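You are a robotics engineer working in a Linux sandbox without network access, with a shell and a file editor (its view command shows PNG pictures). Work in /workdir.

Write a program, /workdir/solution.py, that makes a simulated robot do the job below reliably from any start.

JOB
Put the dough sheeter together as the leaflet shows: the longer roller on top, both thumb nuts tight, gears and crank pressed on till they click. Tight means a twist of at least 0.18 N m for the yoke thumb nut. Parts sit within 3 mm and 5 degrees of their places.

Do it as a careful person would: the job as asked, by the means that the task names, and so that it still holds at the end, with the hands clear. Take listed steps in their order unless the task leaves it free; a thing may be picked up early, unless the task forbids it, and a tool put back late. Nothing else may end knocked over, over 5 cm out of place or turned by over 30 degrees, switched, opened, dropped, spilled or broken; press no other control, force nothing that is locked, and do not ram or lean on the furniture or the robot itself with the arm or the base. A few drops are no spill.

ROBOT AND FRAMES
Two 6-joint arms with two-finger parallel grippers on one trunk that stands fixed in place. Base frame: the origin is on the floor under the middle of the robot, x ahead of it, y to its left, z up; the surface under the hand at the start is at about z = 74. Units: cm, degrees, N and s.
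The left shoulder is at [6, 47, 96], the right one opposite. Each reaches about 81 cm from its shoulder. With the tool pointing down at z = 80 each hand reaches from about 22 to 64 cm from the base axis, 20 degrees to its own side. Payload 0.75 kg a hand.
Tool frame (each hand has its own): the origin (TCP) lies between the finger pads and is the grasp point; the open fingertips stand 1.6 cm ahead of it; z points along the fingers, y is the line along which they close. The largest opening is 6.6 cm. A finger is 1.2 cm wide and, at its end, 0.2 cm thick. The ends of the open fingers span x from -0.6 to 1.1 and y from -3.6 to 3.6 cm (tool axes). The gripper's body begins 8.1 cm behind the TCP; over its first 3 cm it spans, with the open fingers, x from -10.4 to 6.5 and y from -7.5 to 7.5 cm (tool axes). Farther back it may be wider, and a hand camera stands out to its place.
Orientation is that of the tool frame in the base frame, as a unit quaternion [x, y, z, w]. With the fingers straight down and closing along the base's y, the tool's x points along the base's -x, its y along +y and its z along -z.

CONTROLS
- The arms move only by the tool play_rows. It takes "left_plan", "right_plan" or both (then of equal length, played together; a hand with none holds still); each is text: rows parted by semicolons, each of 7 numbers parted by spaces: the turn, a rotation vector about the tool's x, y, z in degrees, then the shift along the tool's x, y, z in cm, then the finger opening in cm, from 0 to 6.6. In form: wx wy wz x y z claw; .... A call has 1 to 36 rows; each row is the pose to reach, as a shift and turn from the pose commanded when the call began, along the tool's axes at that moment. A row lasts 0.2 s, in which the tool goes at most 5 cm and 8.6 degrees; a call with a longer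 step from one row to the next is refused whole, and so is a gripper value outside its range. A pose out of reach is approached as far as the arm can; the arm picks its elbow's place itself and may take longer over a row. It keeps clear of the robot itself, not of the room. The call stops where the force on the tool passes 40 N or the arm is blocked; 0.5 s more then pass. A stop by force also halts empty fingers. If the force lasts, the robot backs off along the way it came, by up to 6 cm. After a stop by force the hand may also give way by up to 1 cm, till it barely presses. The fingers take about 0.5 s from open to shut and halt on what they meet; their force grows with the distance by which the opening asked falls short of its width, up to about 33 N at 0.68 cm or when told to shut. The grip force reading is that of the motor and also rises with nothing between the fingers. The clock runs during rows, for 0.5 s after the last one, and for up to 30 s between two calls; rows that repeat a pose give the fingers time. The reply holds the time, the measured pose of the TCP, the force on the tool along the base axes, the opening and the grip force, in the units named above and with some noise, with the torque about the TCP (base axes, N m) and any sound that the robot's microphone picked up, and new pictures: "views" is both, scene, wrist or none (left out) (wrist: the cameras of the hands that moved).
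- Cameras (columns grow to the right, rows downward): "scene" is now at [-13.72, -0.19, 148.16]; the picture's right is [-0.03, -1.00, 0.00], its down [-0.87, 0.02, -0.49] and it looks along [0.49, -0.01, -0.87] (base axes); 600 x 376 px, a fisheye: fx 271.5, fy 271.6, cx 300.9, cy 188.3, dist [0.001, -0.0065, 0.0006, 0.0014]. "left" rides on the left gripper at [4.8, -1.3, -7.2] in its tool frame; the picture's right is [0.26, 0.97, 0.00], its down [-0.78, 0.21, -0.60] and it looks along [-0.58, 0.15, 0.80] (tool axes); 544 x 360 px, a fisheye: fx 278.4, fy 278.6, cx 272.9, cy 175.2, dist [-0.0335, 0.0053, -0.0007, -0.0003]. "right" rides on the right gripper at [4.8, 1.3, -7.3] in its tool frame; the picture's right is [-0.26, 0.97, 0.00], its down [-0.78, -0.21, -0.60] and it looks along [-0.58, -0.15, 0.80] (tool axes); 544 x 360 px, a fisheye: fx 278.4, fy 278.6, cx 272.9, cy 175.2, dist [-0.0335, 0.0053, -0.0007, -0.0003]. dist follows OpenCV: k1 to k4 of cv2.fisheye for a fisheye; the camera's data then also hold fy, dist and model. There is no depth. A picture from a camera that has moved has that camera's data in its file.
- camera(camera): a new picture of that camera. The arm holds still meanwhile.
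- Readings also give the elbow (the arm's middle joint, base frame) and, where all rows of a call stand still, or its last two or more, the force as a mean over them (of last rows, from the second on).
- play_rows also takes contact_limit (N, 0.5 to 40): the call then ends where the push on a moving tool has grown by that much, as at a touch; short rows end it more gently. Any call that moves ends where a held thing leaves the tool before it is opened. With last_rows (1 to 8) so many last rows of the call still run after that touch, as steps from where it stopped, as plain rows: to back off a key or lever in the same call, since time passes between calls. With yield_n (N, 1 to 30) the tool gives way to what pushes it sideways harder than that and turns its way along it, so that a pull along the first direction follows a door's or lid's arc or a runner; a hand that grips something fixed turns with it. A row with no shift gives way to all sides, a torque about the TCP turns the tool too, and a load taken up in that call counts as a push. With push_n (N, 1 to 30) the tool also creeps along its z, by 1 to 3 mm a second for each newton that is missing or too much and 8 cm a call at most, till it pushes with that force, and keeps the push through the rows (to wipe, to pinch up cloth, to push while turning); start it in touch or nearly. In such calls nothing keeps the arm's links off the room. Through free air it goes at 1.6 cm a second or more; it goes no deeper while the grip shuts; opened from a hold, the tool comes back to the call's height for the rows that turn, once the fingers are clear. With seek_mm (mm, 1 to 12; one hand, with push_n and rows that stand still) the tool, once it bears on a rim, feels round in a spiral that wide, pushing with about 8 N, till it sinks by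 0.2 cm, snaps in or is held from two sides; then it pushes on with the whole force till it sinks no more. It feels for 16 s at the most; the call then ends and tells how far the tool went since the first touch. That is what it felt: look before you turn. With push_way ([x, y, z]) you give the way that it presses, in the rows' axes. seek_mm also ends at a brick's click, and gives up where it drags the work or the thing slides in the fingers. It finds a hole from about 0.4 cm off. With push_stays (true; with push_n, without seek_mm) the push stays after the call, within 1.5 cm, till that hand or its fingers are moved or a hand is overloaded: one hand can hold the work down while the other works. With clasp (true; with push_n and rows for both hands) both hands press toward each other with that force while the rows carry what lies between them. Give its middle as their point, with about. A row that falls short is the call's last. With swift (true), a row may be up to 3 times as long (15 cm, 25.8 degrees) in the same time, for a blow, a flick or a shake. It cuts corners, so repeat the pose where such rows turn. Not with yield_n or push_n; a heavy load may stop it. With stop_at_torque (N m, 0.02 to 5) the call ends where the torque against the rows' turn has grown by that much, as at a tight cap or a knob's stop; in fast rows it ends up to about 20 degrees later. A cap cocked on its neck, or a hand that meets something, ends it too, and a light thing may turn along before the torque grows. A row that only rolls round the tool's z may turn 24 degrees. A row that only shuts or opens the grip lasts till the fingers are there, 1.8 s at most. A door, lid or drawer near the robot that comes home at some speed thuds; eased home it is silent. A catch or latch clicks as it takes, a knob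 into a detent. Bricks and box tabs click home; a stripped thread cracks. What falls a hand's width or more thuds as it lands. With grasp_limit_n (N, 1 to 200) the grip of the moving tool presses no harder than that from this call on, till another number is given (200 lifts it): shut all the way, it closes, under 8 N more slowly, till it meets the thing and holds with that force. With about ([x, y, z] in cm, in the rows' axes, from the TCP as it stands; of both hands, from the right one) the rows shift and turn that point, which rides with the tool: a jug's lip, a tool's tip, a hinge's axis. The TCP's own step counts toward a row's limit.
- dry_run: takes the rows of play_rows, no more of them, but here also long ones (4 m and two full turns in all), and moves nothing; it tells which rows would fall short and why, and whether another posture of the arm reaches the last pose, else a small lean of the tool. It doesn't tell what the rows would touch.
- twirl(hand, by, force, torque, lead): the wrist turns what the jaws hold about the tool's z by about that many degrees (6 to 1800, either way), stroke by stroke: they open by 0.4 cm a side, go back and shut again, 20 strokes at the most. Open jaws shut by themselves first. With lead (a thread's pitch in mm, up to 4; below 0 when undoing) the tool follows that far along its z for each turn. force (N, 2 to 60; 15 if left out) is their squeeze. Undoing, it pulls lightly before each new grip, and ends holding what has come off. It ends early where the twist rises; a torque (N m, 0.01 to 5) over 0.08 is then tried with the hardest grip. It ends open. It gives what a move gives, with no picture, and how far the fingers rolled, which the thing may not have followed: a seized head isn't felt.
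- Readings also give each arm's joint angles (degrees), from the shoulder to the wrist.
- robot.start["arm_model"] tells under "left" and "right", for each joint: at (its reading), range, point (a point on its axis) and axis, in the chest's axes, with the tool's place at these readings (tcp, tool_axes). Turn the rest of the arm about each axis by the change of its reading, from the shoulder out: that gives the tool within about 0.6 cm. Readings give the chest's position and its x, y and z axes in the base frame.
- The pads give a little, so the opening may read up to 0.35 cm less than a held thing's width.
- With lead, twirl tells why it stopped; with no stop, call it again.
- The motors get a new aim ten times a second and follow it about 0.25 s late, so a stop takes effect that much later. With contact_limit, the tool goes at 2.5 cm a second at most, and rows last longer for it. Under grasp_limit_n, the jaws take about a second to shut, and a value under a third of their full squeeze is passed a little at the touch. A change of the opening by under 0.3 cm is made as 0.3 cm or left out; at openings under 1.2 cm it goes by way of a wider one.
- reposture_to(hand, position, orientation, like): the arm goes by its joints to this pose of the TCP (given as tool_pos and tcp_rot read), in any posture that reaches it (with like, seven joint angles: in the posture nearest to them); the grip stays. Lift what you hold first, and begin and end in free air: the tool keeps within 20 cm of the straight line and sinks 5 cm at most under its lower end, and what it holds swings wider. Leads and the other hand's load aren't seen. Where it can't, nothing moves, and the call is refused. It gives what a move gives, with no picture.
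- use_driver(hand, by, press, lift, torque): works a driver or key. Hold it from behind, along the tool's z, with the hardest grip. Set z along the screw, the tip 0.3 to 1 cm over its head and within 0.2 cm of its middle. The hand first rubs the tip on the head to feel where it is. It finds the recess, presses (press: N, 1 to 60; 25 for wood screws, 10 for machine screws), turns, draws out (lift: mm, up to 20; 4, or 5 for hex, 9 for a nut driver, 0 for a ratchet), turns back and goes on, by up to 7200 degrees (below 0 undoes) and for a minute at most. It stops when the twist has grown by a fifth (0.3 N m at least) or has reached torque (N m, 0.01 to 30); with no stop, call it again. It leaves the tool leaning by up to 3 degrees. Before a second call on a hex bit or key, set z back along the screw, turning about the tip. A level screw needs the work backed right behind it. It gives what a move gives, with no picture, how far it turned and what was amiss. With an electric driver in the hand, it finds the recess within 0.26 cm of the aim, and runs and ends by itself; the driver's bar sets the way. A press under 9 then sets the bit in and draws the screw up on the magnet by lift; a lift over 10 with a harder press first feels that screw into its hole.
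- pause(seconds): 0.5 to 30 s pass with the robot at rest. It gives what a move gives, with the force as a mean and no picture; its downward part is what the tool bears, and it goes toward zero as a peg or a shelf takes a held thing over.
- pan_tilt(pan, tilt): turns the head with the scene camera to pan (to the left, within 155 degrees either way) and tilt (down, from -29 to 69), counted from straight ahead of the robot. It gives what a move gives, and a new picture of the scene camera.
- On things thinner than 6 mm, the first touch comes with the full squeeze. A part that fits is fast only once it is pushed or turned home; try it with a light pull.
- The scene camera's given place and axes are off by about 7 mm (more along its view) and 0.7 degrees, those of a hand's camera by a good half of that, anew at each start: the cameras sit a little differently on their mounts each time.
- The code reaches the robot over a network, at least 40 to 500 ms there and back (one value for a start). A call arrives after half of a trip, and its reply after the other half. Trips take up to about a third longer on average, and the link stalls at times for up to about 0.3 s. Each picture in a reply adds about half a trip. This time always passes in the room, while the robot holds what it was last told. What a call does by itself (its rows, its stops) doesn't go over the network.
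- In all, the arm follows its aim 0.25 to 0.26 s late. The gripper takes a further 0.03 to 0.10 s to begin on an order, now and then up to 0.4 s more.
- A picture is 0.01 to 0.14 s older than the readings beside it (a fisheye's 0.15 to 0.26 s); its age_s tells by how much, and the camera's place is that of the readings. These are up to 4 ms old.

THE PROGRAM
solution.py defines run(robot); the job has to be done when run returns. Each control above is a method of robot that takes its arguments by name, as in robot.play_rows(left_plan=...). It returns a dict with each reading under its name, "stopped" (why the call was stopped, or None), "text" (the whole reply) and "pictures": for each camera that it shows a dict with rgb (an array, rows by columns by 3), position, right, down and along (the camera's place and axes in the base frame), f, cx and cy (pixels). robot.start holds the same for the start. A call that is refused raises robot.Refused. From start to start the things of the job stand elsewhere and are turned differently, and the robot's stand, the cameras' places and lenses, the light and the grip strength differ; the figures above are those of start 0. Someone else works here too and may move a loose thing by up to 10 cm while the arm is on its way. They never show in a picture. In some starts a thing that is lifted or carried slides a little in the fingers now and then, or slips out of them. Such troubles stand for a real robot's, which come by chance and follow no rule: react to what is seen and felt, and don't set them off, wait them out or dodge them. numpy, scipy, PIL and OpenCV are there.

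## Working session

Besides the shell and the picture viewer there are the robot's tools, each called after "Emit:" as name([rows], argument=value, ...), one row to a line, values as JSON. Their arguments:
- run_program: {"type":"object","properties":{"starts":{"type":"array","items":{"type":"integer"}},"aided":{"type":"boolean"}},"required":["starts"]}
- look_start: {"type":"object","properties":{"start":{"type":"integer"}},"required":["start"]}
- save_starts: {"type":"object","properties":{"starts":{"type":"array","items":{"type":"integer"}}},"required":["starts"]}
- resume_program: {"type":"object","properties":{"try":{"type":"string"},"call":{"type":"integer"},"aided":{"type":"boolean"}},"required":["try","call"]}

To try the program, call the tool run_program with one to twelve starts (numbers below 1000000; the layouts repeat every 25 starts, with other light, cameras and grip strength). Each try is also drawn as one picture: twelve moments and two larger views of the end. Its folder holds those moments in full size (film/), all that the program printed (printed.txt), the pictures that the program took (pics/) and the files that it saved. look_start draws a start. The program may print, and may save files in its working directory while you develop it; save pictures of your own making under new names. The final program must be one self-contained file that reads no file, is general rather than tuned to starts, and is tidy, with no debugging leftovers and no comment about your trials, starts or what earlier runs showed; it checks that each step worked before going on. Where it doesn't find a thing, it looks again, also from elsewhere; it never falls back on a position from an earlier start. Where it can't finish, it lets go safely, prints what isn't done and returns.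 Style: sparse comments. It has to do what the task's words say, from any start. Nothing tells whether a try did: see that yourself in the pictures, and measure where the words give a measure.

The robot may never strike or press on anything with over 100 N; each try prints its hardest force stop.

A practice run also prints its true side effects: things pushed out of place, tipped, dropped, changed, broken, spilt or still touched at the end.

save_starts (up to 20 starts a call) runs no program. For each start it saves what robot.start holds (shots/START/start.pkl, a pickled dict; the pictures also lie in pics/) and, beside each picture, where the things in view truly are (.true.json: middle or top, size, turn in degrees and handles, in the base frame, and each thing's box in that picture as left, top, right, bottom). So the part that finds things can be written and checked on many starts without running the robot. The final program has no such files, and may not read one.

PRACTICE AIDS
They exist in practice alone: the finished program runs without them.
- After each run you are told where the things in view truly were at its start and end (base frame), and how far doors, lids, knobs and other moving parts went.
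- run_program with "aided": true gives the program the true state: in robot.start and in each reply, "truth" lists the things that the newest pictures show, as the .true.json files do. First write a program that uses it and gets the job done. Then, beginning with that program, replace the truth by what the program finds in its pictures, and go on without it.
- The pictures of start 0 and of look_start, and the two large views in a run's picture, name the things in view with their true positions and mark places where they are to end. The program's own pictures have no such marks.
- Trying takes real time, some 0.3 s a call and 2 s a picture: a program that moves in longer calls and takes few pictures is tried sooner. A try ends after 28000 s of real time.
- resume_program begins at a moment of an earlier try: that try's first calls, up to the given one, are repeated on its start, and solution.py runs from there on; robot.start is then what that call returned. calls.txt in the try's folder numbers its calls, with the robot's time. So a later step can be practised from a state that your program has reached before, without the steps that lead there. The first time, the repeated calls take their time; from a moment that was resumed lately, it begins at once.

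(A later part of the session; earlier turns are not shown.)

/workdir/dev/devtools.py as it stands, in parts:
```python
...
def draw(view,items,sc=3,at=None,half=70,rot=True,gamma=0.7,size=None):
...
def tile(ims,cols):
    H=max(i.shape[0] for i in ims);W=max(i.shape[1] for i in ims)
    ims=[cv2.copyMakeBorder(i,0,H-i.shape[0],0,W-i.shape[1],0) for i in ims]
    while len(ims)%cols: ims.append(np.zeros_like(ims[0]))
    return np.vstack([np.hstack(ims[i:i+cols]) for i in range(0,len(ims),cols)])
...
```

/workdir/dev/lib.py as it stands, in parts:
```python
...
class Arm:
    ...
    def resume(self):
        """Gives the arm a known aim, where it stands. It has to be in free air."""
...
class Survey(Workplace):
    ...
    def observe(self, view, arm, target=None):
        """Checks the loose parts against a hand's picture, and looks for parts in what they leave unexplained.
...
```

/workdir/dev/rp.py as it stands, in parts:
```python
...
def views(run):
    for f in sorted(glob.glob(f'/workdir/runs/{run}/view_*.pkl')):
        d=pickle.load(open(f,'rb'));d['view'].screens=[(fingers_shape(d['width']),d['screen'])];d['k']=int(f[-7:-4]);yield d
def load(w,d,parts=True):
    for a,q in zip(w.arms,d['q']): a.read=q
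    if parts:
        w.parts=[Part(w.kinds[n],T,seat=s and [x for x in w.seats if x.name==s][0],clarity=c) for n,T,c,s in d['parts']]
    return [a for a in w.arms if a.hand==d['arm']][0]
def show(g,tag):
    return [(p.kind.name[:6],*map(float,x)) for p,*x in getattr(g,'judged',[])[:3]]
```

```bash
cd /workdir && cat src/65_spot.py src/71_survey.py
```

```text
# ---------------------------------------------------------------- finding parts in a picture

# Mean and spread of redness, blueness and lightness, as logarithms and against the table's colour.
COLOURS = {'table': ((0, 0, -0.1), (0.022, 0.032, 0.3)), 'brass': ((0.15, -0.7, -0.5), (0.07, 0.25, 0.35)),
           'white': ((-0.07, 0.19, -0.1), (0.035, 0.055, 0.33)), 'black': ((-0.08, 0.24, -1.4), (0.05, 0.1, 0.35)),
           'green': ((-0.55, 0, -0.55), (0.15, 0.08, 0.3)), 'red': ((0.9, 0.2, -1.2), (0.25, 0.12, 0.4)),
           'wood': ((0.15, -0.05, -0.6), (0.04, 0.06, 0.35))}
YAWS = turns_about(Z, 10)


def colour_shares(rgb, table):
    """How likely each pixel is of each colour; most of the pixels marked by table must show the table."""
    tone = np.log(cv2.GaussianBlur(rgb.astype(np.float32), (0, 0), 0.7) + 8)
    red, green, blue = np.moveaxis(tone - np.median(tone[table], 0), 2, 0)
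    look = np.stack([red - 0.97 * green, blue - 1.1 * green, green], -1)
    odds = {name: (1 + (((look - np.float32(mean)) / np.float32(spread)) ** 2).sum(-1) / 6) ** -4.5 / float(np.prod(spread))
            for name, (mean, spread) in COLOURS.items()}
    total = sum(odds.values())
    shares = {name: odd / total for name, odd in odds.items()}
    return shares | {'steel': shares['white'] + shares['black'], 'bare': shares['table'] * np.clip(2.8 * green + 1.8, 0.15, 1)}


def fatten(mask, pixels):
    return cv2.dilate(mask.astype(np.uint8), np.ones((2 * pixels + 1,) * 2, np.uint8)) > 0


def paint(size, outlines):
    mask = np.zeros(size[::-1], np.uint8)
    for pixels in outlines:
        cv2.fillConvexPoly(mask, cv2.convexHull((8 * pixels).astype(np.int32)), 1, cv2.LINE_8, 3)
    return mask


class Glance:
    """What a picture shows of the table top; free marks the pixels of it that no known part accounts for."""

    def __init__(self, view, top, scenery):
        self.view, self.top, self.free, self.scenery = view, top, top.copy(), list(scenery)
        self.shares, self.undecided = colour_shares(view.rgb, top), []

    def silhouette(self, solids, T):
        if angle_between(carry(T, solids[0].mean(0)) - self.view.eye, self.view.pose[:3, 2]) > 80:
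            solids = []
        return paint(self.view.size, (self.view.pixels(carry(T, corners)) for corners in solids)) > 0

    def account_for(self, part):
        self.free &= ~fatten(self.silhouette(part.kind.shape.solids, part.pose), 3)
        self.scenery.append((part.kind.shape, part.pose))

    def shown(self, points):
        pixels = self.view.pixels(points)
        return self.view.inside(pixels) & self.view.lookup(self.top, pixels)

    def scale(self, point):
        return self.view.focal[0] / norm(point - self.view.eye)

    def clarity(self, part):
        """Pixels per cm, less for a part that is cut off."""
        return self.scale(part.centre) * self.shown(carry(part.pose, part.kind.outline)).mean() ** 2

    def evidence(self, kind):
        return (self.shares[kind.colour] - self.shares['bare'] * (0.3 if kind.colour == 'steel' else 1)) * self.free

    def agreement(self, part):
        """How far the part's colour fills what is free of its silhouette (-1 to 1), and the sum of that."""
        mask = self.silhouette(part.kind.painted, part.pose)
        total = self.evidence(part.kind)[mask].sum()
        return total / ((mask & self.free).sum() + 0.1 * mask.sum() + 1), total

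    def surround(self, part):
        """How much of what lies round the part is table."""
        mask = self.silhouette(part.kind.shape.solids, part.pose)
        ring = fatten(mask, 3 + int(0.6 * self.scale(part.centre))) & ~fatten(mask, 2) & self.free
        return (self.shares['table'] + self.shares['wood'] * (part.kind.colour == 'steel'))[ring].sum() / (ring.sum() + 1)

    def blobs(self, colour):
        """The middles of the patches of a colour, the largest first."""
        mask = cv2.morphologyEx(((self.shares[colour] > 0.6) & self.free).astype(np.uint8), cv2.MORPH_OPEN, np.ones((3, 3)))
        _, labels, stats, middles = cv2.connectedComponentsWithStats(mask)
        for i in 1 + np.argsort(-stats[1:, cv2.CC_STAT_AREA]):
            scale = self.scale(self.view.on_level(middles[i], TABLE))
            if scale > 5.5 and self.free[labels == i].sum() > (1.2 * scale) ** 2:
                yield middles[i]

    def match(self, kind, poses, reach):
        """Slides each pose over the table to where its silhouette covers most of its colour."""
        view, evidence = self.view, self.evidence(kind)
        middles = carry(poses, np.vstack(kind.painted).mean(0))
        reach = int(reach * self.scale(middles[0])) + 1
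        outlines = [view.pixels(carry(poses, corners)) for corners in kind.painted]
        scores, moved = [], []
        for k, (T, middle) in enumerate(zip(poses, middles)):
            every = np.vstack([pixels[k] for pixels in outlines])
            corner, size = np.floor(every.min(0)), np.ptp(every, axis=0).astype(int) + 2
            window = cv2.warpAffine(evidence, np.c_[np.eye(2), reach - corner], size + 2 * reach, flags=cv2.INTER_NEAREST)
            template = paint(size, (pixels[k] - corner for pixels in outlines)).astype(np.float32)
            _, score, _, at = cv2.minMaxLoc(cv2.matchTemplate(window, template, cv2.TM_CCORR))
            scores.append(score)
            moved.append(shift(view.on_level(view.pixels(middle) + at - reach, middle[2]) - middle) @ T)
        return np.array(scores), np.array(moved)

    def guesses(self, kind, pixel, level):
        """Unlike poses of a kind that would explain the patch at a pixel."""
        found = []
        for rest in kind.rests:
            poses = YAWS @ rest
            middles = carry(poses, np.vstack(kind.painted).mean(0))
            poses = shift(self.view.on_level(pixel, level + middles[0, 2]) - middles) @ poses
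            scores, poses = self.match(kind, self.match(kind, poses, 0.6 * kind.shape.radius)[1], 0.4)
            peaks = (scores >= np.roll(scores, 1)) & (scores >= np.roll(scores, -1))
            found += zip(scores[peaks], poses[peaks])
        found.sort(key=lambda guess: -guess[0])
        unlike = []
        for score, T in found:
            if score > 0.7 * found[0][0] and len(unlike) < 8 and not any(kind.alike(T, other) for other in unlike):
                unlike.append(T)
        return unlike

    def refine(self, kind, T):
        about = shift(carry(T, kind.shape.centre))
        if kind.colour == 'steel':
            axes = about @ rigid(np.column_stack([T[:3, 2], np.cross(Z, T[:3, 2]), Z]))
            steps = lattice(np.arange(-3, 3.1, 0.25), np.arange(-2, 2.1, 0.2), [0], [0], [0], np.arange(-6, 6.1, 2))
            starts = rank_moves(self.view, kind.shape, T, axes @ twist(steps) @ inverse(axes), self.scenery, keep=2)
        else:
            starts = [T]
        return max((fit_edges([self.view], kind.shape, T, [0.3, 0.3, 0.04, 0.2, 0.2, 6], about, self.scenery, (5, 3, 2))
                    for T in starts), key=lambda fit: fit.quality)

    def best(self, candidates, favourite=None):
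        """The part that colour and edges bear out best, of some pairs of kind and pose; None if none will do."""
        judged = []
        for kind, T in candidates + ([(favourite.kind, favourite.pose)] if favourite else []):
            fit = self.refine(kind, T)
            part = Part(kind, fit.pose)
            judged.append((part, fit.quality, *self.agreement(part)))
        most = max([1] + [total for *_, total in judged])

        def merit(entry):
            part, quality, _, total = entry
            same = favourite is not None and favourite.matches(part)
            return quality + total / most + 0.06 * part.kind.upright(part.pose) + 0.08 * same

        judged.sort(key=merit, reverse=True)
        self.judged = [(e[0], round(merit(e), 2), round(e[1], 2), round(float(e[2]), 2), round(float(self.surround(e[0])), 2)) for e in judged[:4]]  # dbg
        for part, quality, agreement, _ in judged[:1]:
            part.clarity = self.clarity(part) * quality
            known = favourite is not None and favourite.matches(part)
            enough = 0.1 if quality > 0.64 else 0.3 if known or part.kind.shape.radius > 6 else 0.45
            if (quality > 0.5 - 0.08 * known and agreement > enough
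                    and (known or (part.clarity > 2.2 and self.surround(part) > 0.55))):
                return part

    def find(self, pixel, kinds, favourite=None):
        if kinds[0].colour == 'steel':
            return self.roller(pixel, kinds, favourite)
        return self.best([(kind, T) for kind in kinds for T in self.guesses(kind, pixel, TABLE)], favourite)

    def roller(self, pixel, kinds, favourite):
        """A roller at a patch of steel. Wood beside it puts it on its rest, and its shaft tells which it is."""
        found = self.best([] if favourite else [(kinds[0], T) for T in self.guesses(kinds[0], pixel, TABLE + 0.4)[:2]], favourite)
        if found is None:
            return None
        view, T = self.view, found.pose
        along, across = T[:3, 2], np.cross(Z, T[:3, 2])
        middle = T[:3, 3]
        beside = [view.pixels(middle + np.arange(-4, 4.1)[:, None] * along + side * across - 1.2 * Z) for side in (-2.8, 2.8)]
        raised = max(view.lookup(self.shares['wood'], pixels).mean() for pixels in beside) > 0.5
        T = shift(view.on_level(view.pixels(middle), TABLE + 1.8 + 0.78 * raised) - middle) @ T
        if favourite:
            return self.best([(favourite.kind, T)])
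        found.pose = T = self.refine(kinds[0], T).pose
        steps, ends = np.arange(JOURNAL, 13.5, 0.1), []
        for side in SIDES:
            points = T[:3, 3] + side * steps[:, None, None] * T[:3, 2] + np.arange(-0.36, 0.37, 0.06)[:, None] * across
            gleam = view.lookup(self.shares['steel'], view.pixels(points)).max(1)
            end = steps[np.r_[0, np.cumsum(gleam[:-1] - 0.5)].argmax()]
            ends.append(end * self.shown(points[steps < min(end + 0.9, 12.3)]).all())
        self.ends = np.round(ends, 1)  # dbg
        for kind in kinds:
            if abs(max(ends) - np.vstack(kind.shape.solids)[:, 2].max() - 0.2) < 0.55 and min(ends) < JOURNAL + 0.9:
                return self.best([(kind, T @ spin(Y, 180 * (ends[1] > ends[0])))])
        self.account_for(found)
        self.undecided.append(found)
        return None


# ---------------------------------------------------------------- looking over the table

CELL = 1.5
CELLS = lattice(np.arange(19.5, 105, CELL), np.arange(-90, 90.1, CELL), [TABLE]).reshape(-1, 121, 3)


def best_place(view, image, places, on, off):
    """The one of many poses whose points on lie on high values of the image and whose points off on low ones."""
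    scores = np.concatenate([view.lookup(image, view.pixels(carry(T, on))).mean(1)
                             - view.lookup(image, view.pixels(carry(T, off))).mean(1)
                             for T in np.array_split(places, len(places) // 2000 + 1)])
    return places[scores.argmax()] if scores.max() > 0.3 else None


def table_places(xs, ys):
    return products(shift(lattice(xs, ys, [TABLE])), spin(Z, np.arange(-30, 31, 4)))


def find_frame(view, shares, shape):
    on = np.vstack([lattice([-5.5, -4.7], np.linspace(-8, 8, 7), [1.2]), lattice([-5, -2, 1], [-9.3, 9.3], [1.2]),
                    lattice([-STUD, STUD], [-CHEEK, CHEEK], [3, 6, 9, 12, 14])])
    off = np.vstack([lattice([-7.5], np.linspace(-9, 9, 7), [0]), lattice([-5, -2, 1], [-11.5, 11.5], [0]),
                     lattice([5, 8], [-4, 0, 4], [9.7])])
    T = best_place(view, shares['green'], table_places(np.arange(26, 70), np.arange(-30, 31)), on, off)
    return None if T is None else fit_edges([view], shape, T, [1, 1, 0, 0, 0, 5], reaches=(3, 2)).pose


def find_leaflet(view, shares):
    def border(grow):
        ys, zs = np.linspace(-21 - grow, 21 + grow, 12), np.linspace(-grow, 29.7 + grow, 9)
        return carry(BOARD, np.vstack([lattice([0], ys, zs[[0, -1]]), lattice([0], ys[[0, -1]], zs)]))

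    T = best_place(view, cv2.GaussianBlur(shares['white'], (0, 0), 1.2), table_places(np.arange(45, 105), np.arange(-45, 46)),
                   np.vstack([border(-0.9), border(-3)]), border(1.8))
    return None if T is None else fit_edges([view], leaflet_shape(), T, [1, 1, 0, 0, 0, 5], T, reaches=(3, 2)).pose


class Survey(Workplace):
    """Keeps the list of parts true. For each cell of the table, doubt tells how much a look at it is worth."""

    def __init__(self, robot):
        super().__init__(robot)
        self.top = self.doubt = None
        self.patience, self.done = 6, []

    def head_view(self, pan=0, tilt=50):
        return View(self.robot.pan_tilt(pan=pan, tilt=tilt)['pictures']['scene'])

    def get_bearings(self, view):
        """Finds frame, leaflet and table top with the head's camera. Tells whether it has."""
        middle = (CELLS[..., 0] > 26) & (CELLS[..., 0] < 62) & (np.abs(CELLS[..., 1]) < 45)
        shares = colour_shares(view.rgb, paint(view.size, [view.pixels(CELLS[middle])]) > 0)
        frame, self.leaflet = find_frame(view, shares, self.frame_shape), find_leaflet(view, shares)
        if frame is None or self.leaflet is None:
            return False
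        self.calibration = Calibration(self.arms, frame)
        plain = cv2.erode((view.lookup(shares['table'], view.pixels(CELLS)) > 0.5).astype(np.uint8), np.ones((3, 3)))
        labels = cv2.connectedComponents(plain)[1]
        cells = np.argwhere((np.bincount(labels[middle], minlength=labels.max() + 1) > 25)[labels] & (labels > 0))[:, ::-1]
        under_plate = cells[cells[:, 1] < 5] * [1, 0]
        self.top = fatten(paint(plain.shape[::-1], [np.vstack([cells, under_plate])]), 1)
        self.doubt = self.top.astype(float)
        return True

    def set_up(self):
        """Finds the frame, calibrates both arms on it, and finds the parts."""
        for arm in self.arms:
            self.park(arm)
        if not any(self.get_bearings(self.head_view(*way)) for way in ((0, 50), (20, 45), (-20, 45), (0, 60))):
            raise Setback('the frame and the leaflet were not found')
        taken = []
        for arm in self.arms:
            taken += [(arm, *shot) for shot in self.calibrate(arm)]
            self.park(arm)
        views = [arm.reposed(read, view) for arm, read, view in taken]
        self.leaflet = fit_edges(views, leaflet_shape(), self.leaflet, [1.5, 1.5, 0, 0, 0, 3], self.leaflet,
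                                 self.scenery(), (12, 8, 5, 3)).pose
        keep(self, 'cal')  # dbg
        for (arm, *_), view in zip(taken, views):
            self.observe(view, arm)
        self.look_for(self.kinds.values(), 20)

    def cell_values(self, grid, points):
        i = np.round((points[:, :2] - CELLS[0, 0, :2]) / CELL).astype(int)
        within = np.clip(i, 0, np.array(grid.shape) - 1)
        return grid[tuple(within.T)] * (i == within).all(1)

    def seen_clear(self):
        return ~fatten(~self.top | (self.suspicion() > 0.1), 2)

    def loose(self, kind=None):
        return [part for part in self.standing() if not part.seat and kind in (None, part.kind)]

    def missing(self, kind):
        return max(1, sum(seat.kind is kind for seat in self.seats)) - sum(part.kind is kind for part in self.parts)

    def complete(self):
        return not any(self.missing(kind) > 0 for kind in self.kinds.values())

    def suspicion(self):
        """The doubt, but for the cells that known things stand on."""
        return self.doubt * (self.obstacles(table=False).nearest(CELLS + 0.3 * Z) > 0.6)

    def blinds(self, arm):
        """What hides the table from an arm's camera, or from the head's."""
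        fixed = [b.at(part.pose) for part in self.parts if part.seat for b in part.kind.bulk]
        return Obstacles(self.furniture()[1:] + fixed + [b for other in self.arms if other is not arm for b in arm_bulk(other)])

    def glance(self, view, arm=None):
        """Reads a picture of the table, and clears the cells that it shows bare."""
        pixels = lattice(np.arange(1.5, view.size[0], 4), np.arange(1.5, view.size[1], 4))
        points = view.on_level(pixels, TABLE)
        free = view.inside(pixels) & self.cell_values(self.top, points)
        held = [(part.kind.shape, holder.tool @ part.grasp) for holder, part in self.held.items()]
        free[free] = ~self.blinds(arm).hides(view.eye, points[free], 0.2 if arm else 1.2) & ~view.hidden(points[free], held, 0.1)
        if free.sum() < 100:
            return None
        free = np.kron(free.reshape(-1, view.size[1] // 4).T, np.ones((4, 4), bool))
        glance = Glance(view, ~fatten(~free, 1), self.scenery(self.loose()))
        plain = cv2.blur(glance.shares['table'], (3, 3)) > 0.6
        shown = glance.shown(CELLS) & (norm(CELLS - view.eye, axis=2) < (60 if arm else 200))
        odd = shown & view.lookup(fatten(~plain & glance.top, 3), view.pixels(CELLS))
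        self.doubt[shown & ~odd] = 0
        self.doubt[odd & (norm(CELLS - view.eye, axis=2) < 35)] *= 0.5
        return glance

    def forget(self, part):
        """Strikes a part that is not where it was, and casts doubt on the table round there."""
        self.parts.remove(part)
        self.doubt = np.maximum(self.doubt, self.top * (0.15 + np.exp(-norm((CELLS - part.centre)[..., :2], axis=2) ** 2 / 250)))

    def enter(self, found):
        """Adds a part, in the place of a less clearly seen one that was taken for it or is one too many."""
        rivals = [part for part in self.loose() if part.kind.colour == found.kind.colour and norm(part.centre - found.centre) < 2.5]
        if not rivals and self.missing(found.kind) < 1:
            rivals = sorted(self.loose(found.kind), key=lambda part: part.clarity)[:1]
            if not rivals:
                return
        if all(rival.clarity < found.clarity for rival in rivals):
            self.parts = [part for part in self.parts if part not in rivals] + [found]

    def lookalikes(self, kind):
        return [other for other in self.kinds.values() if other is kind or other.colour == kind.colour != 'wood']

    def review(self, glance, part, decisive):
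        """Finds a known part anew. A decisive picture overrules what was known. Returns the part as now known."""
        found = glance.find(glance.view.pixels(carry(part.pose, np.vstack(part.kind.painted).mean(0))), self.lookalikes(part.kind), part)
        spy(glance, part.kind.colour, glance.view.pixels(part.centre), found)  # dbg
        if found and (decisive or found.clarity > part.clarity):
            self.parts.remove(part)
            self.enter(found)
            return found
        if decisive:
            return self.forget(part)
        return part

    def observe(self, view, arm, target=None):
        """Checks the loose parts against a hand's picture, and looks for parts in what they leave unexplained.

        Returns the target as the picture has it, if it is there.
        """
        log_view(self, view, arm, target, 'table')  # dbg
        glance = self.glance(view, arm)
        if glance is None:
            return None
        sure = []
        for part in sorted(self.loose(), key=lambda part: norm(part.centre - view.eye) + 9 * (part.kind.name == 'roller rest')):
            clarity, agreement = glance.clarity(part), glance.agreement(part)[0]
            decisive = part is target or (clarity > 9 and agreement < 0.1)
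            if part not in self.parts:
                continue
            if clarity > 4 and agreement < -0.15:
                part = self.forget(part)
            elif decisive or 0.5 * clarity > part.clarity:
                part = self.review(glance, part, decisive)
            if part:
                glance.account_for(part)
                sure += [part] * bool(clarity > 2)
        for name in ('lower roller', 'roller rest', 'crank', 'bottom bearing', 'middle bearing', 'top bearing', 'yoke', 'red gear'):
            kinds = self.lookalikes(self.kinds[name])
            for pixel in itertools.islice(glance.blobs(kinds[0].colour), 5):
                if any(self.missing(kind) > 0 or set(self.loose(kind)) - set(sure) for kind in kinds):
                    found = glance.find(pixel, kinds)
                    spy(glance, kinds[0].colour, pixel, found)  # dbg
                    if found:
                        self.enter(found)
                        glance.account_for(found)
                        sure.append(found)
        for roller in glance.undecided:
            line = Obstacles([rod(CELL, -13 * Z, 13 * Z).at(roller.pose)])
            self.doubt[line.nearest(CELLS + 2.5 * Z) < 0] = 3
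        view.cache.clear()
        return next((part for part in sure if target and part in self.parts and target.matches(part)), None)

    def best_viewpoint(self):
        """The arm and posture whose camera would see most of the doubtful cells."""
        weights = self.suspicion().ravel() + 1e-4 * self.top.ravel()
        cells = CELLS.reshape(-1, 3)[self.rng.choice(len(weights), 3000, p=weights / weights.sum())] + Z
        targets = cells + self.rng.normal(0, 1, (3000, 3)) * np.linspace(0, 15, 3000)[:, None] * (X + Y)
        blinds, fingers, choices = Obstacles(self.bulk(table=False)), fingers_shape(OPEN), []
        for arm in self.arms:
            for q in self.viewpoints(arm, targets, (17, 32), lowest=42)[:120]:
                tool = arm.chain.tool(q)
                view = arm.lens.copy(tool @ arm.mount, None)
                view.screens = [(fingers, tool)]
                away = norm(cells[:200] - view.eye, axis=1)
                near = view.inside(view.pixels(cells[:200]), 25) & (away < 42)
                seen = ~(blinds.hides(view.eye, cells[:200][near], 0.5) | view.hidden(cells[:200][near], grow=0.3))
                steep = (view.eye[2] - TABLE) / away[near]
                choices.append(((seen * steep * np.minimum(1, 26 / away[near])).sum() / (12 + travel(arm.q, q)), arm, q))
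        return max(choices, key=lambda choice: choice[0], default=(0, None, None))[1:]

    def look_for(self, kinds, looks):
        """Looks round until all parts of these kinds are found. Tells whether they are."""
        for k in range(looks):
            if not any(self.missing(kind) > 0 for kind in kinds):
                return True
            if k % 5 == 0:
                self.glance(self.head_view())
            arm, q = self.best_viewpoint()
            if arm:
                self.go(arm, q, OPEN, margin=2.5)
                self.observe(arm.look(), arm)
            self.doubt *= np.where(self.doubt > 0.5, 0.85 if arm else 0.1, 1)
        return not any(self.missing(kind) > 0 for kind in kinds)
```

```bash
cd /workdir/dev && cat rp.py s2.py s3.py; sed -n 148,162p ../src/20_shapes.py
```

```text
from exp import *
import glob
def views(run):
    for f in sorted(glob.glob(f'/workdir/runs/{run}/view_*.pkl')):
        d=pickle.load(open(f,'rb'));d['view'].screens=[(fingers_shape(d['width']),d['screen'])];d['k']=int(f[-7:-4]);yield d
def load(w,d,parts=True):
    for a,q in zip(w.arms,d['q']): a.read=q
    if parts:
        w.parts=[Part(w.kinds[n],T,seat=s and [x for x in w.seats if x.name==s][0],clarity=c) for n,T,c,s in d['parts']]
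    return [a for a in w.arms if a.hand==d['arm']][0]
def show(g,tag):
    return [(p.kind.name[:6],*map(float,x)) for p,*x in getattr(g,'judged',[])[:3]]
from rp import *
ims=[]
for run in sys.argv[1].split(','):
  w=resume(f'{run}/ck_cal.pkl',None);s=int(run.split('start')[1]);P=true_parts(truth(s),w.kinds)
  R=[p for p in P if p.kind.colour=='steel'];c=(R[0].centre+R[1].centre)/2
  for d in views(run):
    if d['k']>int(sys.argv[2]): break
    arm=load(w,d);v=d['view'];g=w.glance(v,arm)
    if g is None or min(g.clarity(p) for p in R)<4.5: continue
    out=[];items=[]
    for px in itertools.islice(g.blobs('steel'),4):
        if min(norm((v.on_level(px,77)-p.centre)[:2]) for p in R)>7: continue
        g.ends=None;f=g.find(px,w.lookalikes(R[0].kind));out.append((f and f.kind.name[:3],g.ends,show(g,0)[:1]));items+=[(p.kind.shape,p.pose) for p,*_ in g.judged[:1]]
        if f: g.account_for(f)
    print(run,d['k'],[round(float(g.clarity(p)),1) for p in R],out)
    im=draw(v,items,at=c,half=130,size=390,rot=False);cv2.putText(im,f'{s}/{d["k"]}',(4,16),0,.55,(255,255,0),2);ims.append(im)
cv2.imwrite('../tmp/a.png',tile(ims[:15],5))
from rp import *
ims=[]
for run in sys.argv[1].split(','):
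  w=resume(f'{run}/ck_cal.pkl',None)
  for d in views(run):
    if d['target'] is None: continue
    arm=load(w,d);v=d['view'];t=w.parts[d['target']];log=[]
    def spy(g,col,px,found): log.append((g,col,found,show(g,0),[(p.kind.shape,p.pose) for p,*_ in g.judged[:1]]))
    lib.spy=spy
    before=list(w.parts);w.observe(v,arm,t)
    m=[x for x in w.loose(t.kind) if x.matches(t)]
    gone=[p.kind.name for p in before if not any(p.matches(x) for x in w.parts)]
    if gone or len(sys.argv)>2:
        print(run,d['k'],t.kind.name,'gone',gone,[(c,bool(f),s) for g,c,f,s,_ in log if c==t.kind.colour][:2])
        im=draw(v,[(t.kind.shape,t.pose,(0,255,255))]+[i for g,c,f,s,it in log for i in it],at=t.centre,half=130,size=390,rot=False);cv2.putText(im,f'{run[4:]}/{d["k"]}',(4,16),0,.55,(255,255,0),2);ims.append(im)
cv2.imwrite('../tmp/a.png',tile(ims[:15],min(5,len(ims))))
    tooth = prism([(x, s * y) for s in SIDES for x, y in ((1.2, 0.26), (1.75, 0.26), (2.17, 0.1))], (0, 0.95))
    return Shape([drum(1.03, (0.95, 2.2)), drum(1.45, (0, 0.95), n=20)] + [carry(spin(Z, 36 * k), tooth) for k in range(10)],
                 [hole(0.4, 2.2), hole(0.4, 0, facing=-1)])


BARREL, JOURNAL = 6.2, 8.75


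def roller_shape(end):
    return Shape([drum(1.8, (-BARREL, BARREL)), drum(0.6, (BARREL, JOURNAL), n=16), drum(0.6, (-JOURNAL, -BARREL), n=16),
                  drum(0.39, (JOURNAL, end), n=16)], step=0.25)


def rest_shape():
    rails = [block((s * x - 0.35, s * x + 0.35), (-4.5, 4.5), (0.8, 1.5)) for s in SIDES for x in (2.1, 5.7)]
```

```bash
cd /workdir/dev && python s2.py 032_start4 36 | cut -c1-200
```

```text
032_start4 16 [7.5, 12.0] [(None, array([0. , 9.3]), [('lower ', 1.61, 0.55, 0.75, 0.94)]), (None, array([0. , 9.4]), [('lower ', 1.63, 0.57, 0.75, 0.94)])]
032_start4 19 [4.8, 10.1] [(None, None, [('lower ', 1.53, 0.47, 0.69, 0.95)]), (None, None, [('lower ', 1.53, 0.47, 0.69, 0.95)]), (None, None, [('lower ', 1.53, 0.47, 0.68, 0.95)])]
032_start4 20 [10.6, 6.6] [('low', array([11.2,  9. ]), [('lower ', 1.69, 0.63, 0.75, 0.83)])]
032_start4 21 [7.3, 10.9] [('upp', array([ 9. , 12.7]), [('upper ', 1.58, 0.52, 0.71, 0.83)]), ('low', array([11.2,  0. ]), [('lower ', 1.71, 0.65, 0.78, 0.75)]), (None, None, [('lower ', 1.34, 0.28, 
032_start4 28 [7.3, 7.4] [(None, array([12.2, 10.7]), [('lower ', 1.65, 0.59, 0.54, 0.97)]), (None, array([10.6, 10.9]), [('lower ', 1.67, 0.61, 0.49, 0.98)])]
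032_start4 29 [7.4, 7.5] [(None, array([12.3, 11.1]), [('lower ', 1.62, 0.56, 0.51, 0.96)]), (None, array([10.7, 10.9]), [('lower ', 1.69, 0.63, 0.47, 0.98)])]
```

View /workdir/tmp/a.png

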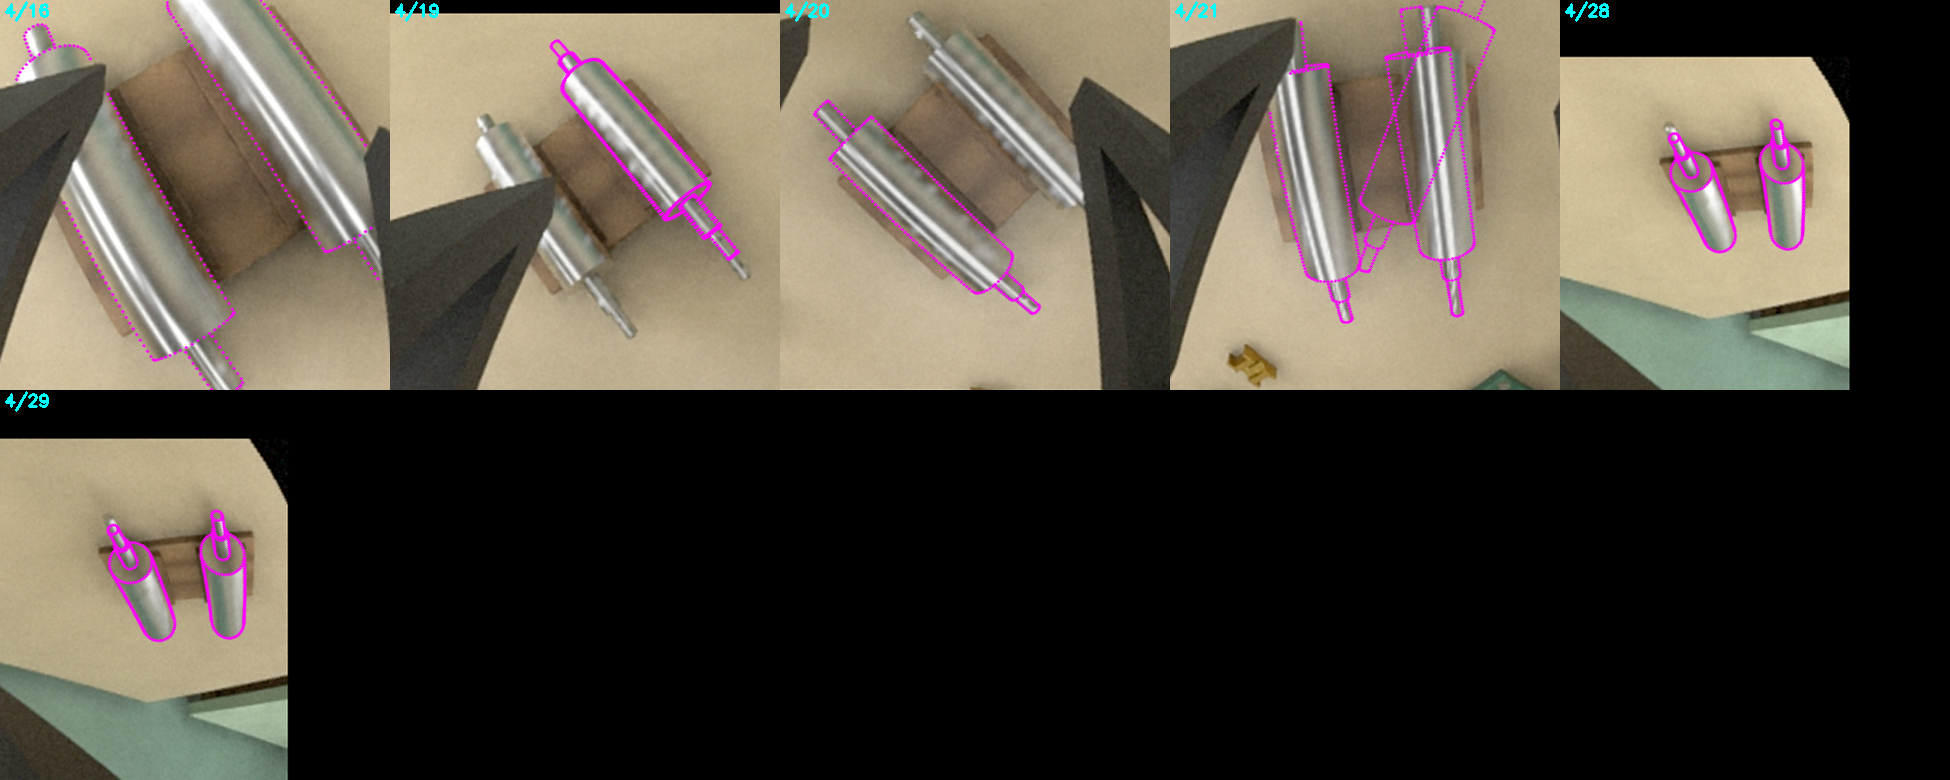

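```bash
cd /workdir/dev && python - <<'E'
from rp import *
run='032_start4'
w=resume(f'{run}/ck_cal.pkl',None);last=None
for d in views(run):
    if d['k']>37: break
    s=[(n[:3],T[:3,3].round(1).tolist(),T[:2,2].round(1).tolist(),round(float(c),1)) for n,T,c,_ in d['parts'] if 'er roller' in n]
    if s!=last: print(d['k'],d['tag'],s)
    last=s
E
```

```text
1 table []
8 table [('low', [59.7, 30.2, 76.6], [0.6, 0.8], 3.0)]
17 table [('low', [59.7, 30.4, 76.6], [0.6, 0.8], 5.9)]
22 table [('low', [59.7, 30.4, 76.6], [0.6, 0.8], 5.9), ('upp', [65.7, 26.5, 76.6], [-0.5, -0.9], 5.7)]
37 hold [('upp', [65.7, 26.5, 76.6], [-0.5, -0.9], 5.7), ('low', [59.8, 30.5, 76.6], [0.6, 0.8], 7.5)]
```

```bash
cd /workdir/dev && python - <<'E'
from rp import *
run='032_start4';ims=[]
w=resume(f'{run}/ck_cal.pkl',None)
for d in views(run):
    if d['k'] not in (7,49,50,51,52,53,54,55,56,57,59,60): continue
    arm=load(w,d);v=d['view'];log=[]
    t=w.parts[d['target']] if d['target'] is not None else None
    pre=[(p.kind.shape,p.pose,(0,255,255)) for p in w.parts if p.kind.colour=='steel' and not p.seat]
    def spy(g,col,px,found): log.append((g,col,found,show(g,0),[(p.kind.shape,p.pose) for p,*_ in g.judged[:1]]))
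    lib.spy=spy
    w.observe(v,arm,t)
    print(d['k'],[(bool(f),s) for g,c,f,s,_ in log if c=='steel'][:2])
    im=draw(v,pre+[i for g,c,f,s,it in log for i in it if c=='steel'],sc=.9,rot=False);cv2.putText(im,f'{d["k"]}',(4,16),0,.55,(255,255,0),2);ims.append(im)
cv2.imwrite('../tmp/a.png',tile(ims,4))
E
cat ../src/30_sight.py | sed -n 95,178p
```

```text
7 [(False, [('lower ', 1.71, 0.65, 0.69, 0.79), ('lower ', 1.64, 0.6, 0.74, 0.74)]), (False, [('lower ', 1.61, 0.55, 0.45, 0.99), ('lower ', 1.54, 0.55, 0.42, 0.95)])]
49 [(True, [('upper ', 1.74, 0.68, 0.72, 0.99)])]
50 [(True, [('upper ', 1.57, 0.51, 0.61, 0.93)])]
51 []
52 []
53 [(False, [('lower ', 1.35, 0.29, 0.1, 0.76), ('lower ', 1.1, 0.3, 0.09, 0.61)])]
54 [(False, [('upper ', 1.47, 0.41, 0.67, 0.89)]), (False, [('lower ', 1.51, 0.45, 0.48, 0.99), ('lower ', 1.43, 0.48, 0.4, 0.97)])]
55 [(False, [('lower ', 1.6, 0.54, 0.6, 0.89), ('lower ', 0.67, 0.3, 0.17, 0.61)]), (False, [('lower ', 1.39, 0.33, 0.1, 0.67), ('lower ', 0.89, 0.25, 0.07, 0.59)])]
56 [(True, [('upper ', 1.67, 0.61, 0.58, 0.98)])]
57 [(True, [('upper ', 1.78, 0.72, 0.72, 0.99)])]
59 [(True, [('upper ', 1.79, 0.73, 0.68, 0.95)])]
60 [(True, [('upper ', 1.57, 0.51, 0.69, 0.97)])]
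        return points, pixels, normals, np.einsum('ni,nij->nj', normals, rate), weights

    def edges_across(self, pixels, normals, reach):
        """Offsets and strengths of the four best edges along each normal."""
        steps = np.arange(-reach - 1, reach + 1.1, 0.5)
        tangents = normals[:, ::-1] * [1, -1]
        across = along = 0
        for aside in (-1.2, 0, 1.2):
            at = ((pixels + aside * tangents)[:, None] + steps[:, None] * normals[:, None]).astype(np.float32)
            gx, gy = (cv2.remap(g, at, None, cv2.INTER_CUBIC) / 3 for g in self.gradients())
            across = across + gx * normals[:, 0, None, None] + gy * normals[:, 1, None, None]
            along = along + gx * tangents[:, 0, None, None] + gy * tangents[:, 1, None, None]
        across, along = (across ** 2).sum(2), (along ** 2).sum(2)
        size = np.sqrt(across)
        a, b, c = size[:, :-2], size[:, 1:-1], size[:, 2:]
        strength = across / (across + 8) * (across / (across + along + 1e-6)) ** 3
        strength = np.where((b > a) & (b >= c), strength[:, 1:-1], 0)
        offsets = steps[1:-1] + 0.25 * np.clip((a - c) / (a - 2 * b + c - 1e-9), -1, 1)
        best = np.argsort(-strength * np.exp(-0.5 * (offsets / reach) ** 2), axis=1)[:, :4]
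        return np.take_along_axis(offsets, best, 1), np.take_along_axis(strength, best, 1)


@dataclass
class Fit:
    pose: np.ndarray
    information: np.ndarray
    quality: float
    support: float


def fit_edges(views, shape, T, spread, about=None, others=(), reaches=(5, 3, 2)):
    """Moves the shape onto the pictures' edges; spread is its leeway along and round the axes of about."""
    about = T @ shift(shape.centre) if about is None else about
    local, spread = inverse(about) @ T, np.maximum(spread, 1e-3)
    moved = np.zeros(6)
    for reach in reaches:
        found = []
        for view in views:
            points, pixels, normals, rate, weights = view.edges(shape, about @ twist(moved) @ local, others)
            if len(points):
                rate = rate @ about[:3, :3]
                levers = carry(inverse(about), points) - moved[:3]
                found.append((np.c_[rate, np.radians(np.cross(levers, rate))], weights,
                              *view.edges_across(pixels, normals, reach + 1)))
        if not found:
            return Fit(T, np.zeros((6, 6)), 0, 0)
        A, weights, offsets, strengths = map(np.concatenate, zip(*found))

        def pull(step, width):
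            share = strengths * np.exp(-0.5 * ((offsets - (A @ step)[:, None]) / width) ** 2)
            total = share.sum(1)
            return (share * offsets).sum(1) / (total + 1e-9), weights * total / (total + 0.25)

        step = np.zeros(6)
        for width in np.geomspace(0.6 * reach, max(0.7, 0.25 * reach), 8):
            wanted, trust = pull(step, width)
            weighted = A.T * (0.3 * trust / width ** 2)
            information = weighted @ A
            step = np.linalg.solve(information + np.diag(spread ** -2), weighted @ wanted - moved / spread ** 2)
        moved = untwist(shift(moved[:3]) @ twist(step) @ twist(np.r_[0, 0, 0, moved[3:]]))
    support = pull(step, 1.0)[1].sum()
    return Fit(about @ twist(moved) @ local, information, support / (weights.sum() + 1), support)


def rank_moves(view, shape, T, moves, others=(), spread=5, keep=3):
    """The few of many small moves that lay the shape best on the picture's edges, all unlike."""
    points, _, normals, _, weights = view.edges(shape, T, others)
    some = np.flatnonzero(weights > 0.3)
    some = some[::max(1, len(some) // 200)]
    if not len(some):
        return [T]
    way = np.round(np.arctan2(normals[some, 1], normals[some, 0]) / np.pi * 12).astype(int) % 12
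    scores = []
    for batch in np.array_split(moves, len(moves) // 500 + 1):
        u, v = np.clip(view.pixels(carry(batch, points[some])).round(), 0, view.size - 1).astype(int).T
        scores.append(view.edge_maps(spread)[way[:, None], v, u].mean(0))
    scores = np.concatenate(scores)
    marks = view.pixels(carry(moves, points[some[::max(1, len(some) // 10)]]))
    best = []
    for _ in range(keep):
        i = scores.argmax()
        best.append(moves[i] @ T)
        scores[norm(marks - marks[i], axis=2).mean(1) < 1.5 * spread] = -1
    return best
```

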